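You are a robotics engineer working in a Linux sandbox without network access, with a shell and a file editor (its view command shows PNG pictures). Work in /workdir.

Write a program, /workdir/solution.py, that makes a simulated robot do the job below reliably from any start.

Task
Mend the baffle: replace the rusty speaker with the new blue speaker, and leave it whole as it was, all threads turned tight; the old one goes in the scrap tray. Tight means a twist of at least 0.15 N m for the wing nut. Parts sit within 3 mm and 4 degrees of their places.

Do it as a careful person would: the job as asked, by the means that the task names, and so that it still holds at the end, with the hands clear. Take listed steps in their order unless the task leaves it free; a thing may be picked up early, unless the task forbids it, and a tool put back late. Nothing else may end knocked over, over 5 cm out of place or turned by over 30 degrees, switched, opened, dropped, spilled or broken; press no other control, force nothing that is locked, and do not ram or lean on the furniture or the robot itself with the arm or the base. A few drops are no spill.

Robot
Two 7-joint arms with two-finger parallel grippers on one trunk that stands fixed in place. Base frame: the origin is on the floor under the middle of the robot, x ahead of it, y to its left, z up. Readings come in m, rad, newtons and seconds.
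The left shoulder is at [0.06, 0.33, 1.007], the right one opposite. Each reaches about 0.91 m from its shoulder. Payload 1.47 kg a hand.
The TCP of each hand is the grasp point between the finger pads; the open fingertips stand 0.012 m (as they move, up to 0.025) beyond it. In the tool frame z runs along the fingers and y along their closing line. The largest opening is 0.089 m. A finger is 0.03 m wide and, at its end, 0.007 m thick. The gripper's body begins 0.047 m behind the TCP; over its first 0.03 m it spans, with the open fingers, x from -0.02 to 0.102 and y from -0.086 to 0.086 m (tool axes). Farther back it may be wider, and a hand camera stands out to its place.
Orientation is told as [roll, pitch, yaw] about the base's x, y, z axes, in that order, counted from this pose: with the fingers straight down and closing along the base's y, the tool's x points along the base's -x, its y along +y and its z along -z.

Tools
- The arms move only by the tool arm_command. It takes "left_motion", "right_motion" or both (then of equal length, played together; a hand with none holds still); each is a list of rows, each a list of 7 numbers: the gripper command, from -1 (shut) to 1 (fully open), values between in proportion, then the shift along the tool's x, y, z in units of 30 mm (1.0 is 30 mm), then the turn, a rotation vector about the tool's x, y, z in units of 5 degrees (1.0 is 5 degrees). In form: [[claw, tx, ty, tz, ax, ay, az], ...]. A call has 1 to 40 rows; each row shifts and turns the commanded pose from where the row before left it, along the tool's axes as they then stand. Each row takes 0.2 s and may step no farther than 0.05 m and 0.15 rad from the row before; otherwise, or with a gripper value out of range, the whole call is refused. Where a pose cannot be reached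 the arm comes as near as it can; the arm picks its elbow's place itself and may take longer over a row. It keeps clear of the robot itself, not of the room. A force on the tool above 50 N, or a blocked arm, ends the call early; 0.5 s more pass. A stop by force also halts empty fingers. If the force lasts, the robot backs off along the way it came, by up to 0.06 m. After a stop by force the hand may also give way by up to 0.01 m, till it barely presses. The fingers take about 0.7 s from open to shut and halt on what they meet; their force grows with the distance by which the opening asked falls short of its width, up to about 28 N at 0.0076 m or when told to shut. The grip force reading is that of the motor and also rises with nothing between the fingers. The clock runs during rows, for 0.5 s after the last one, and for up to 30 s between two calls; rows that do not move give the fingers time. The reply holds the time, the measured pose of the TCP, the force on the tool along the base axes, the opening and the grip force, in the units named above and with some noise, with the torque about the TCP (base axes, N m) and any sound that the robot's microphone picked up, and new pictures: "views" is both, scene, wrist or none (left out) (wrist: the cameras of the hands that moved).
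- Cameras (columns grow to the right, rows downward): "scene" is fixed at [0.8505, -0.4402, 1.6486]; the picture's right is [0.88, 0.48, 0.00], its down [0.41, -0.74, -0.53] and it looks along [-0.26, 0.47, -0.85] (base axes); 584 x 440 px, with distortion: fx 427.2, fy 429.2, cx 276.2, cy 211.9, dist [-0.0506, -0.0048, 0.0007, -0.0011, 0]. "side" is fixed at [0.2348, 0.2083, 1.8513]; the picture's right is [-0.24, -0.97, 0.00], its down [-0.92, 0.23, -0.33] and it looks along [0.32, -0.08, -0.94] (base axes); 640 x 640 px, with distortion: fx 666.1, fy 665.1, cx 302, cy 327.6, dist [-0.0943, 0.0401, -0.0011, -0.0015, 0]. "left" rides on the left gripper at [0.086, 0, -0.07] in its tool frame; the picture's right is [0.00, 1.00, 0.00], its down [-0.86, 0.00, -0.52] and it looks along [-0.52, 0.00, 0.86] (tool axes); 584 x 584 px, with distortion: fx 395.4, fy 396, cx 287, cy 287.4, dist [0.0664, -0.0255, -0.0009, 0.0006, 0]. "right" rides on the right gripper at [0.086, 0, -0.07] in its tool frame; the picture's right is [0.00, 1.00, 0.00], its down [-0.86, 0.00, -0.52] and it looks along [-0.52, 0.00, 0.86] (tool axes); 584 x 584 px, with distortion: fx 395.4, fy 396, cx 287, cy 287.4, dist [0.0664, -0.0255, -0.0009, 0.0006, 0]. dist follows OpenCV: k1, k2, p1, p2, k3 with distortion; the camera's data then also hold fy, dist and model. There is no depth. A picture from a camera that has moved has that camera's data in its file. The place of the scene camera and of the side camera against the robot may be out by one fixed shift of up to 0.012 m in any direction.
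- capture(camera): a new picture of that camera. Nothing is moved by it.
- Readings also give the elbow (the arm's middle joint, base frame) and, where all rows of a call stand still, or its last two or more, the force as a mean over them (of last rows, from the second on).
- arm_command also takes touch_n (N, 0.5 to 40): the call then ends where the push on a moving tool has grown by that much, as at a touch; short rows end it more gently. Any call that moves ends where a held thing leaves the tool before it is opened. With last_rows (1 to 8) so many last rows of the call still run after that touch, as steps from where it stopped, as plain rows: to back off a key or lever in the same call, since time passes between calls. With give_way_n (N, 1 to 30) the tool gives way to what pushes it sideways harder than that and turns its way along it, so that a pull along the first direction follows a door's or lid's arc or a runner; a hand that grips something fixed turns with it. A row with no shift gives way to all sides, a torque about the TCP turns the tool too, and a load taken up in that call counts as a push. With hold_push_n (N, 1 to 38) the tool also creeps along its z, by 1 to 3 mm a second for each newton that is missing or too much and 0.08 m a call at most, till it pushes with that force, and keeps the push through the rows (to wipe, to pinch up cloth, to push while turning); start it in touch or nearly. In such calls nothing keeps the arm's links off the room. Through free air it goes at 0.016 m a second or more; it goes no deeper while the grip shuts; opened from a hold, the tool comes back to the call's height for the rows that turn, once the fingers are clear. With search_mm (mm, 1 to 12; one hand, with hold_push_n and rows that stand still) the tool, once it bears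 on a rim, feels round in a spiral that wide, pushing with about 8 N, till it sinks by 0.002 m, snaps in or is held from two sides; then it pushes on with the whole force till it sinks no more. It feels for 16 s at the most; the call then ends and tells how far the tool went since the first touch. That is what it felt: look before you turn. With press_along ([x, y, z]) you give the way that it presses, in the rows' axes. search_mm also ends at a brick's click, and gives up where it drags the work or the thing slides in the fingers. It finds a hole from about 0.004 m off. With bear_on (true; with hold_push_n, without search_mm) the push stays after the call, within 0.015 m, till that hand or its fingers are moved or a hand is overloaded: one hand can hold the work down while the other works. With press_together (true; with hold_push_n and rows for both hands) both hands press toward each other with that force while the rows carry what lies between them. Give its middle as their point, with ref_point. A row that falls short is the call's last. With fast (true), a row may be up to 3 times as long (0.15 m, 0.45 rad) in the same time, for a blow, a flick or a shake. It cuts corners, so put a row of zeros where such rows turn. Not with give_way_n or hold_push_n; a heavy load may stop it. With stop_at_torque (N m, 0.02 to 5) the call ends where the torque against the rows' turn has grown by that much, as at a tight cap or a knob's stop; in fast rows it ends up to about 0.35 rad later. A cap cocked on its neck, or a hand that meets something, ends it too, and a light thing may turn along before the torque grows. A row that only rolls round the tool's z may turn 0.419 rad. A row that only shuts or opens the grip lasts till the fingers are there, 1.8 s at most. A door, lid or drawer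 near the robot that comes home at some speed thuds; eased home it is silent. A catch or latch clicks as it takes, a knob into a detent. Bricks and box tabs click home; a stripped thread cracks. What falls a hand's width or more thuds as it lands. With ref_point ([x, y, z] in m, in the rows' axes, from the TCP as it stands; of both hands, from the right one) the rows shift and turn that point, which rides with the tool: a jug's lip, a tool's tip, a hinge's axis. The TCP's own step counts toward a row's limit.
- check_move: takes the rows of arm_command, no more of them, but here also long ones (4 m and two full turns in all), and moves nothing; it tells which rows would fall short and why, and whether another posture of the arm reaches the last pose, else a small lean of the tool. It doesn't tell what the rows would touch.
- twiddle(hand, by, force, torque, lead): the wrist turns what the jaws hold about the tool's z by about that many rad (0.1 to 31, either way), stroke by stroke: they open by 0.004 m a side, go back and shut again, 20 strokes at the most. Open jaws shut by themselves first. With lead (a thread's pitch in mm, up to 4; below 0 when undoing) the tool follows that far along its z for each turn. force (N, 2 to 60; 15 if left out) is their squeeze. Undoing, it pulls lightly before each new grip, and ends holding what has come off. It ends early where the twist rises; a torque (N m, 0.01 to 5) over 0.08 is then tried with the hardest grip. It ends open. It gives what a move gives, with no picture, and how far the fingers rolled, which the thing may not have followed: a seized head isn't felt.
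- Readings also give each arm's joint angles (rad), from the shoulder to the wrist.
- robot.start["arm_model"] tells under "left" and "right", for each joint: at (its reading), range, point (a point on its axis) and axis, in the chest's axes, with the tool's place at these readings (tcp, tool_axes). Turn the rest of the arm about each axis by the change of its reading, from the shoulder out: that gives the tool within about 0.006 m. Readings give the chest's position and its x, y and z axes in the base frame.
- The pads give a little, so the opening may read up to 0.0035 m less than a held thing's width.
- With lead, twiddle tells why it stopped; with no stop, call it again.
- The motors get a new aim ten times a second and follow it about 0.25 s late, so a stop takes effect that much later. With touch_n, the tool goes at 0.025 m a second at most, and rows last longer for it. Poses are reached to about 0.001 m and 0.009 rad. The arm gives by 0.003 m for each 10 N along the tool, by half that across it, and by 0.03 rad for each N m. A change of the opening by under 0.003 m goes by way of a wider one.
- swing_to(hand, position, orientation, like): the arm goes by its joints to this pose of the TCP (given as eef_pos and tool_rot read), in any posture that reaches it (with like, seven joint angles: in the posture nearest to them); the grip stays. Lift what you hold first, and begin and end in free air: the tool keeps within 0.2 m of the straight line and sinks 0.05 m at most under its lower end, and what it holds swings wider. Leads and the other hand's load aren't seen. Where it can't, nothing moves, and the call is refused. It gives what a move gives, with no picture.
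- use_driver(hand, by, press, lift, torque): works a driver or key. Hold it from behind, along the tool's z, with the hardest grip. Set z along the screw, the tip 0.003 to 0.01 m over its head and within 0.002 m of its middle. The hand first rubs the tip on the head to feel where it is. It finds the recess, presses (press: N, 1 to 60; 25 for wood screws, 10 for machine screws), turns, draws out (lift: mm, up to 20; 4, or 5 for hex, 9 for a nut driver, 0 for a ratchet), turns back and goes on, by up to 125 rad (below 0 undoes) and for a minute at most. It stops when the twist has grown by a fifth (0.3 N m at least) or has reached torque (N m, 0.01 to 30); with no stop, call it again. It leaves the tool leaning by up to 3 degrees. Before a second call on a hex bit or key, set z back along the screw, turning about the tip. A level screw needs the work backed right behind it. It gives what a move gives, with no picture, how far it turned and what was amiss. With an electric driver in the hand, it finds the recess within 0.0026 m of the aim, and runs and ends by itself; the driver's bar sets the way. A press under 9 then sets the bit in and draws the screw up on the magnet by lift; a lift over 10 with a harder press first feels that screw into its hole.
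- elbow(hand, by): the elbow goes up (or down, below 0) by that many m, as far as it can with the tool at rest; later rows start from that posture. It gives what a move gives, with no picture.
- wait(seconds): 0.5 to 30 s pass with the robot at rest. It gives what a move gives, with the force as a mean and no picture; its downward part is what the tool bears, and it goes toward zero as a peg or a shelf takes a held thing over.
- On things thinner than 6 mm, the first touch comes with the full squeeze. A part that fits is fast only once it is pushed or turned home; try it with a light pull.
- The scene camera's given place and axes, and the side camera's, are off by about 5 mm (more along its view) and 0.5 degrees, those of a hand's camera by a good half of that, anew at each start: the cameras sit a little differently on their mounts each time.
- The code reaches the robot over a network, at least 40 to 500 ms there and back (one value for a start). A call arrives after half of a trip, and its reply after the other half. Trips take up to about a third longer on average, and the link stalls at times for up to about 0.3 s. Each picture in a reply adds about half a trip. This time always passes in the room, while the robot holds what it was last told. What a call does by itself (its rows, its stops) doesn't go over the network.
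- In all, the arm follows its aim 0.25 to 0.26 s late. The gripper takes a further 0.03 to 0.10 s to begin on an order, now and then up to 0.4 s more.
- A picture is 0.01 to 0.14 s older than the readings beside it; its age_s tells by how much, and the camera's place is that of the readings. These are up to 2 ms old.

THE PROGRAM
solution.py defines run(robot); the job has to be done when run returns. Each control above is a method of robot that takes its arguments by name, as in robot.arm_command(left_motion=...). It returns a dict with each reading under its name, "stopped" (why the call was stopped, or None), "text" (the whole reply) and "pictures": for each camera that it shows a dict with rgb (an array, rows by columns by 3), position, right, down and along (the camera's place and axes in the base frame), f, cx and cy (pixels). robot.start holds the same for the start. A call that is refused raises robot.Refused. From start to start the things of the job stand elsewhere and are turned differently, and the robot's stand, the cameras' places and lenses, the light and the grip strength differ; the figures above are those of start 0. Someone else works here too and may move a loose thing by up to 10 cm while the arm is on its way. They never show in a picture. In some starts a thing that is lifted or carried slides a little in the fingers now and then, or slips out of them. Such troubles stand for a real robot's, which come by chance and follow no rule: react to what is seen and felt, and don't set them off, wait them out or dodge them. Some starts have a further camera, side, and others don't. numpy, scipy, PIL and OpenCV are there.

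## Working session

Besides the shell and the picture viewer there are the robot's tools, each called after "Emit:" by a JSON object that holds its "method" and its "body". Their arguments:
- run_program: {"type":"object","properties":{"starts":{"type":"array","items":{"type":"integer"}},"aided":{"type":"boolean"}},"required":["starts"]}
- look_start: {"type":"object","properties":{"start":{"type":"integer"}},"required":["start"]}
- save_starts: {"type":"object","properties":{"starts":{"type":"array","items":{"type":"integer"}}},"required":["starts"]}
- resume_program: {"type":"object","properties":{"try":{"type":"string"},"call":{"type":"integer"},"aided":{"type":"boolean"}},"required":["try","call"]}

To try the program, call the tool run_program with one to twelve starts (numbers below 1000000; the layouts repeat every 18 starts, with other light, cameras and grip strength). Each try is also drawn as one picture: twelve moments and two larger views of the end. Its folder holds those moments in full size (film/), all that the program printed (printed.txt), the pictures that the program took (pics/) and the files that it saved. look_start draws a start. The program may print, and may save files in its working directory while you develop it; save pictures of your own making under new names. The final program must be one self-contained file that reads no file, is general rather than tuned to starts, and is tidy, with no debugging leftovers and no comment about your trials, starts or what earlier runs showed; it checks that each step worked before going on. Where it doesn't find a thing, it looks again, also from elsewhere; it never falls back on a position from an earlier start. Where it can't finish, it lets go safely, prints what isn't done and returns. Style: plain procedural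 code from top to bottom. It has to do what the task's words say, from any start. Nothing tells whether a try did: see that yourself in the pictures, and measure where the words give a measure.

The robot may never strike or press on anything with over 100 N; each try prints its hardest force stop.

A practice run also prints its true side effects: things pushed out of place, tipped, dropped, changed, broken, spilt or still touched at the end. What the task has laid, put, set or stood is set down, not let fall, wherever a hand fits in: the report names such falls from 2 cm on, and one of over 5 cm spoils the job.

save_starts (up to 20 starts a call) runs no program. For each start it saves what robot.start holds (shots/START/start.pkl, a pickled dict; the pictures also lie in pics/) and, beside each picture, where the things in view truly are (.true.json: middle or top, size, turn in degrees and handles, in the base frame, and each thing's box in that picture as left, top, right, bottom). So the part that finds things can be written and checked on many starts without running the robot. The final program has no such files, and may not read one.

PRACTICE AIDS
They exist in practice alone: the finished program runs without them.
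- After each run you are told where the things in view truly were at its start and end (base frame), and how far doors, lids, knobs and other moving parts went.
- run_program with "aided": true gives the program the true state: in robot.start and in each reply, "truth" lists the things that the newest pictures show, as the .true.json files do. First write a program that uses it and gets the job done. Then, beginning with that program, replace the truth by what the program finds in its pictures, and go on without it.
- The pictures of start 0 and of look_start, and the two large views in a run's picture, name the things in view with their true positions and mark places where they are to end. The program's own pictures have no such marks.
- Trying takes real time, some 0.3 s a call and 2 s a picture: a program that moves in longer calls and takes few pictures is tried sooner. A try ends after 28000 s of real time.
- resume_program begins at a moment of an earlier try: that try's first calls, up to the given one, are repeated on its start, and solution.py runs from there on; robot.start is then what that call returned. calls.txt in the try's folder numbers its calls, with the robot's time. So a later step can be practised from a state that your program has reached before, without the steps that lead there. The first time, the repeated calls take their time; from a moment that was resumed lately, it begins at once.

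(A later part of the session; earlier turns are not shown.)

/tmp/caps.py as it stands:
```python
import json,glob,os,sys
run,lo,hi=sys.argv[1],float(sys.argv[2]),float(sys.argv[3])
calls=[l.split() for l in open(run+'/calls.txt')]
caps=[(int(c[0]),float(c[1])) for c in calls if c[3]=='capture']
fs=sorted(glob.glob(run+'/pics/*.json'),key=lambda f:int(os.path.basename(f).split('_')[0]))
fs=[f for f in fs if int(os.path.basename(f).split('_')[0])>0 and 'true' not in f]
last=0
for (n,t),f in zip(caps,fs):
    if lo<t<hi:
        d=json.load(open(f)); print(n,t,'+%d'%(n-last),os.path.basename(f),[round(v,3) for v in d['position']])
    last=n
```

View /workdir/runs/021_start193/film.png

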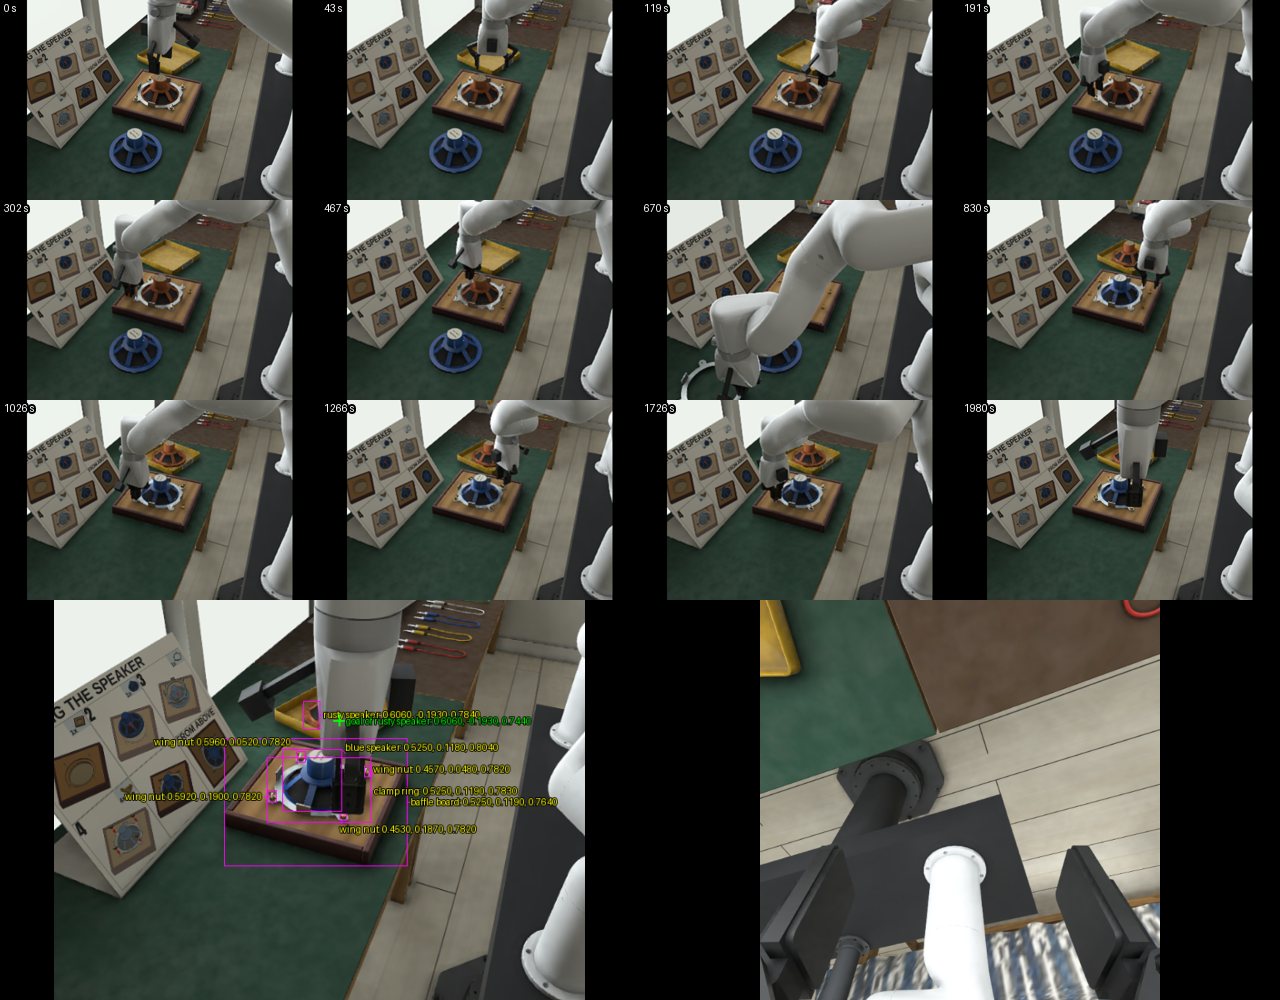

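```bash
cd /workdir; python /tmp/caps.py runs/021_start193 560 700; echo; python /tmp/caps.py runs/021_start555557 660 860
```

```text
262 561.5 +4 308_left.json [0.634, 0.073, 1.04]
265 565.2 +3 311_left.json [0.617, 0.404, 1.013]
268 568.5 +3 314_left.json [0.567, 0.651, 1.109]
269 568.6 +1 315_scene.json [0.231, 0.882, 1.397]
270 568.7 +1 316_side.json [0.207, 0.107, 1.845]
274 575.6 +4 320_left.json [0.439, 0.203, 0.929]
280 586.6 +6 326_left.json [0.437, 0.204, 0.977]
284 594.5 +4 330_left.json [0.332, 0.616, 0.98]
294 629.4 +10 341_left.json [0.632, 0.071, 1.038]
297 633.0 +3 344_left.json [0.612, 0.4, 1.01]
300 636.3 +3 348_left.json [0.566, 0.648, 1.109]
301 636.4 +1 349_scene.json [0.231, 0.882, 1.397]
302 636.5 +1 350_side.json [0.207, 0.107, 1.845]
306 643.4 +4 354_left.json [0.438, 0.204, 0.93]
312 654.6 +6 360_left.json [0.437, 0.203, 0.977]
316 662.7 +4 364_left.json [0.492, 0.644, 0.975]
323 678.6 +7 372_left.json [0.706, 0.624, 1.01]
326 684.8 +3 375_left.json [0.647, -0.217, 1.024]
329 688.4 +3 378_left.json [0.632, 0.072, 1.034]
332 691.1 +3 381_left.json [0.571, 0.098, 0.984]

318 660.1 +3 366_right.json [0.64, 0.1, 1.033]
321 662.6 +3 370_right.json [0.617, 0.083, 0.964]
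327 673.3 +6 376_right.json [0.618, 0.084, 0.944]
331 680.5 +4 380_right.json [0.612, -0.322, 0.942]
338 691.4 +7 387_right.json [0.64, -0.324, 1.01]
341 693.7 +3 390_right.json [0.641, -0.324, 1.012]
345 701.5 +4 395_left.json [0.649, -0.029, 1.01]
348 706.1 +3 398_left.json [0.68, 0.373, 1.009]
352 710.3 +4 402_left.json [0.65, 0.371, 0.94]
356 716.0 +4 406_left.json [0.648, -0.028, 1.011]
359 720.7 +3 409_left.json [0.681, 0.374, 1.01]
362 723.5 +3 412_left.json [0.652, 0.299, 1.011]
366 727.5 +4 416_left.json [0.622, 0.3, 0.94]
372 738.3 +6 423_left.json [0.622, 0.3, 0.945]
376 746.5 +4 427_left.json [0.509, -0.045, 0.945]
383 757.2 +7 434_left.json [0.648, -0.029, 1.009]
386 759.6 +3 437_left.json [0.649, -0.029, 1.033]
389 761.9 +3 440_left.json [0.648, -0.029, 1.009]
392 767.0 +3 443_left.json [0.621, 0.599, 1.01]
396 773.4 +4 447_left.json [0.403, 0.595, 0.898]
404 790.1 +8 456_left.json [0.649, -0.029, 1.01]
407 795.2 +3 459_left.json [0.621, 0.6, 1.142]
411 802.3 +4 463_left.json [0.381, 0.586, 0.897]
417 814.0 +6 469_left.json [0.381, 0.586, 0.976]
421 822.6 +4 474_left.json [0.455, 0.112, 0.977]
424 827.9 +3 477_left.json [0.455, 0.112, 0.899]
428 834.8 +4 481_left.json [0.455, 0.112, 0.874]
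433 841.4 +5 486_left.json [0.648, -0.029, 1.009]
436 843.8 +3 489_left.json [0.647, -0.029, 1.042]
439 846.3 +3 492_left.json [0.648, -0.029, 1.01]
443 852.2 +4 496_left.json [0.548, -0.099, 0.9]
448 859.6 +5 501_left.json [0.454, -0.107, 0.9]
```

```bash
cd /workdir; python - <<'EOF'
import cv2,numpy as np
fs=['021_start193/pics/314_left.png','021_start193/pics/330_left.png','021_start193/pics/364_left.png','021_start555557/pics/447_left.png','021_start555557/pics/459_left.png','021_start555557/pics/463_left.png']
ims=[cv2.putText(cv2.resize(cv2.imread('runs/'+f),(520,520)),f.replace('021_start','').replace('/pics/',' '),(4,18),0,0.6,(0,255,255),2) for f in fs]
cv2.imwrite('/tmp/setbacks.png',np.vstack([np.hstack(ims[:3]),np.hstack(ims[3:])]))
EOF
sed -n '284,294p' runs/021_start193/calls.txt; echo; sed -n '396,404p' runs/021_start555557/calls.txt
```

```text
284 594.5 s capture
285 602.0 s arm_command
286 603.6 s arm_command
287 609.6 s arm_command
288 615.4 s arm_command
289 623.2 s arm_command
290 624.2 s arm_command
291 626.0 s arm_command
292 628.2 s arm_command
293 629.3 s wait
294 629.4 s capture

396 773.4 s capture
397 776.7 s arm_command
398 777.9 s arm_command
399 781.3 s arm_command
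400 784.1 s arm_command
401 785.2 s arm_command
402 788.8 s arm_command
403 789.9 s wait
404 790.1 s capture
```

View /tmp/setbacks.png

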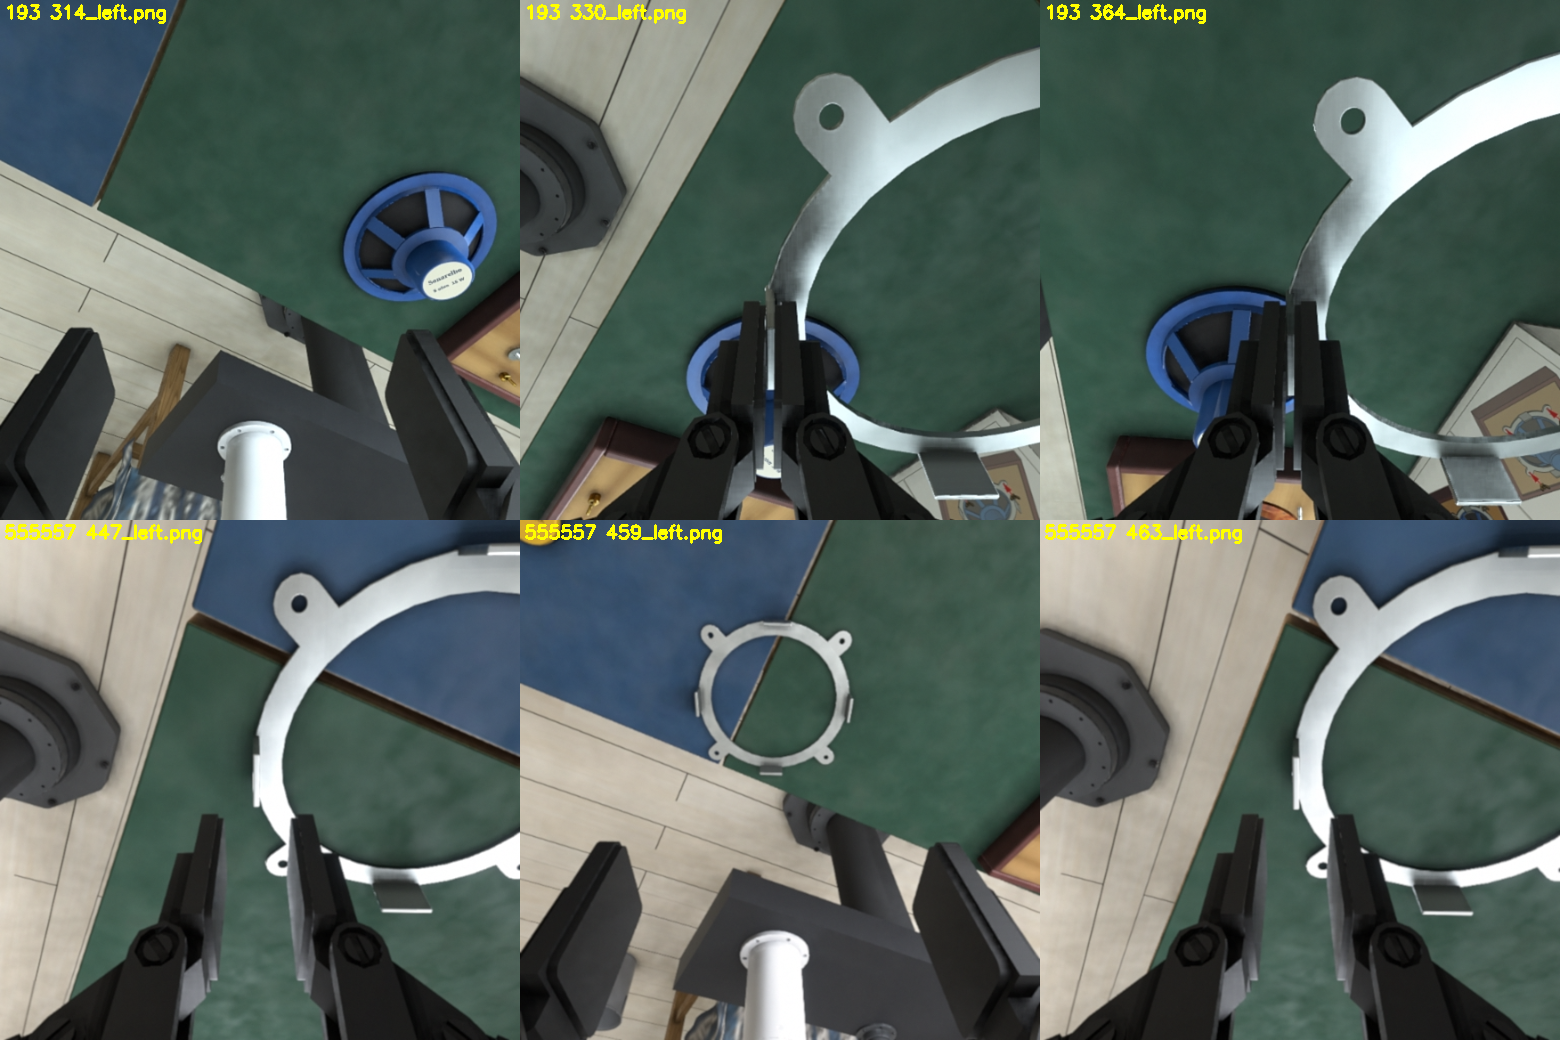

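```bash
cd /workdir && md5sum solution.py final/solution_v2.py && python -m py_compile solution.py && wc -l solution.py && grep -nE "truth|open\(|pickle|imwrite|imread|np\.load|np\.save|DEV|TODO|start [0-9]" solution.py; grep -n "^import\|^from\|^def run" solution.py; grep -n "print(" solution.py
```

```text
297ba5a0be9b4d90d0faf507b035ff83  solution.py
297ba5a0be9b4d90d0faf507b035ff83  final/solution_v2.py
1318 solution.py
5:import cv2
6:import numpy as np
7:from scipy.spatial.transform import Rotation
1300:def run(robot):
364:def label_print(views, speaker):
905:    world['label'] = label_print(views[4:], seen['rusty speaker'])
1241:    turn, match = label_turn(label_print([world['view']], speaker), world['label'])
1294:            print('Setback:', setback)
1318:    print('Not done: ' + '; '.join(dict.fromkeys(step[0] for step in steps)) if steps else 'The baffle is mended.')
```

```bash
cd /workdir && grep -n "#" solution.py | head -120; echo ------; tail -n 110 solution.py
```

```text
9:# The table's height till it has been measured by touch, and the least x at which a part is looked for (m).
12:# Heights over the underside of the board, and sizes of the parts (m).
29:# The arms: largest opening, wrist behind the TCP, farthest wrist from the shoulder.
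33:# Heights over the table: of the TCP of an empty hand, and of the underside of each thing, on their way.
36:# Heights of the TCP over the underside of a part for each grip, and the openings that mean it is held.
39:# Openings: loosely on a nut's wings, clear of its hub or of a tab, clear of turning wings.
41:# How far the wrist swings to each side in a stroke on a nut (rad).
43:# Twists (N m): where a nut has met the ring, and where it is tight with a good margin.
45:# From the middle of the board (m): where a loose nut waits, and how far the free lane between the nuts runs sideways.
53:world = {}  # the robot, its latest readings, the table's height and other facts of the run
54:seen = {}  # the pose in which each part was last seen
55:mount = {}  # how each hand's camera sits off its given place
56:aim, jaws = {}, {}  # the pose and the opening that each hand was last told
57:load = {}  # what a hand holds: its name, its pose in the tool's frame, where the tool gripped it, how high it is carried
64:# ---------------------------------------------------------------- geometry
115:# ---------------------------------------------------------------- pictures
165:# Hue (degrees) and saturation of each surface.
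168:# Mixes of red, green and blue that fall off at the edge of each surface.
193:# ---------------------------------------------------------------- coarse search on level planes
265:# ---------------------------------------------------------------- fine fit to a part's edges
300:# How far a shift along x, y, z and a turn about them may go in a fit.
306:# For each part: the turn after which it looks the same, the heights at which it may lie, its spread, the agreement needed.
380:# ---------------------------------------------------------------- wing nuts, by their outline
450:# ---------------------------------------------------------------- moving the arms
582:# ---------------------------------------------------------------- looking for parts
687:# ---------------------------------------------------------------- holding parts
800:# ---------------------------------------------------------------- getting ready
801:# Each step looks first. It returns True when it finds its work done; else it works on it and is called again.
909:# ---------------------------------------------------------------- wing nuts
1120:# ---------------------------------------------------------------- the ring
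1211:# ---------------------------------------------------------------- the speakers
1270:# ---------------------------------------------------------------- the job
------


# ---------------------------------------------------------------- the speakers

def scrap_old_speaker():
    name = 'rusty speaker'
    leans = {hand: max(least_lean(hand, over_table(seen[thing][:3, 3], 0.135)) for thing in (name, 'tray')) for hand in SIDES}
    hand = 'left' if leans['left'] <= max(leans['right'], 0.3) else 'right'
    if hand not in mount:
        board = find_board()
        view = look(hand, board[:3, 3])
        if fit([view], 'board', board, np.zeros(6), (25, 14, 7, 3))[1] > 0.7:
            mount[hand] = view['error']
    tray = find(hand, 'tray')
    speaker = find(hand, name)
    offset = between(tray, speaker)[:3, 3]
    if max(abs(offset[:2])) < 0.03 and offset[2] < TRAY_FLOOR + 0.005:
        return True
    pick_up(hand, name, magnet_grasp(hand, speaker, tray), WIDEST)
    lift(hand, 14)
    yaw = yaw_of(measure_hold(hand)) - turn_of(hand, aim[hand]) + bearing(hand, tray[:3, 3]) - bearing(hand, speaker[:3, 3])
    goal = pose_of(over_table(tray[:3, 3], TRAY_FLOOR), yaw)
    carry(hand, goal)
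    measure_hold(hand)
    if lower(hand, goal, 3.5) > 0.005:
        raise Setback('the rusty speaker does not reach the floor of the tray')
    release(hand, WIDEST)
    return False


def with_label(speaker):
    """A speaker's pose, turned so that its label lies in it as the old label lay on the board."""
    turn, match = label_turn(label_print([world['view']], speaker), world['label'])
    return speaker @ pose_of(yaw=turn) if match > 0.5 else speaker


def fit_new_speaker():
    name = 'blue speaker'
    find_board()
    speaker = seen[name] = with_label(find('left', name))
    goal = on_board(RECESS_FLOOR)
    if sits(speaker, goal):
        return True
    twist = wrap(yaw_of(goal) - yaw_of(speaker) - bearing('left', goal[:3, 3]) + bearing('left', speaker[:3, 3]))
    grasp = magnet_grasp('left', speaker, goal, np.clip(twist, -2.7, 2.7) - twist)
    while stretch('left', raised(goal, 0.036) @ between(speaker, grasp)) > REACH and abs(twist) > 0.1:
        goal, twist = goal @ pose_of(yaw=-0.2 * twist), 0.8 * twist
    pick_up('left', name, grasp, WIDEST)
    lift('left', 14)
    measure_hold('left')
    carry('left', goal)
    load['left']['hold'] = between(tool('left'), with_label(measure_hold('left')))
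    gap = lower('left', goal, 3)
    if gap > 0.003:
        gap = feel_in('left', goal, 6, 4)
    if gap > 0.003:
        raise Setback('the blue speaker does not go into the recess')
    release('left', WIDEST)
    return False


# ---------------------------------------------------------------- the job

def put_board_back():
    board, home = find_board(), world['home']
    if apart(board[:3, 3], home[:3, 3]) < 0.004 and abs(wrap(yaw_of(board) - yaw_of(home))) < 0.1:
        return True
    slide_board(pose_of(over_table(home[:3, 3], 0), yaw_of(home)))
    return False


def inspect():
    """Checks that the ring has stayed in its place, and the rusty speaker in the tray."""
    find_board()
    ring = find('left', 'ring')
    return sits(ring, squared_up(on_board(RING_SEAT), yaw_of(ring))) and scrap_old_speaker()


def finish(step, arguments):
    """Calls a step till it finds its work done, and says whether it came to that."""
    for _ in range(7):
        try:
            if step(*arguments):
                return True
        except (Setback, world['robot'].Refused) as setback:
            print('Setback:', setback)
            for hand in SIDES:
                back_off(hand)
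    return False


def run(robot):
    world.update(robot=robot, reading=robot.start, table=NOMINAL_TABLE)
    world['fixed cameras'] = [name for name in robot.start['pictures'] if name not in SIDES]
    world['bad places'] = []
    for hand in SIDES:
        aim[hand], jaws[hand] = tool(hand), WIDEST
    steps = [('find the parts', survey), ('bring the board within reach', board_in_reach), ('measure the board', calibrate),
             *[('take the wing nuts off', remove_nut, corner) for corner in CORNERS],
             ('take the ring off', remove_ring), ('scrap the rusty speaker', scrap_old_speaker),
             ('fit the blue speaker', fit_new_speaker), ('put the ring on', fit_ring),
             *[('put the wing nuts on', start_nut, corner) for corner in CORNERS],
             *[('run the wing nuts down', seat_nut, corner) for corner in CORNERS], ('tighten the wing nuts', tighten_nuts),
             ('put the board back', put_board_back), ('see that all parts sit right', inspect)]
    while steps and finish(steps[0][1], steps[0][2:]):
        del steps[0]
    for hand in SIDES:
        back_off(hand)
        move(hand, rest_pose(hand), 0.04, WIDEST)
    print('Not done: ' + '; '.join(dict.fromkeys(step[0] for step in steps)) if steps else 'The baffle is mended.')
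```

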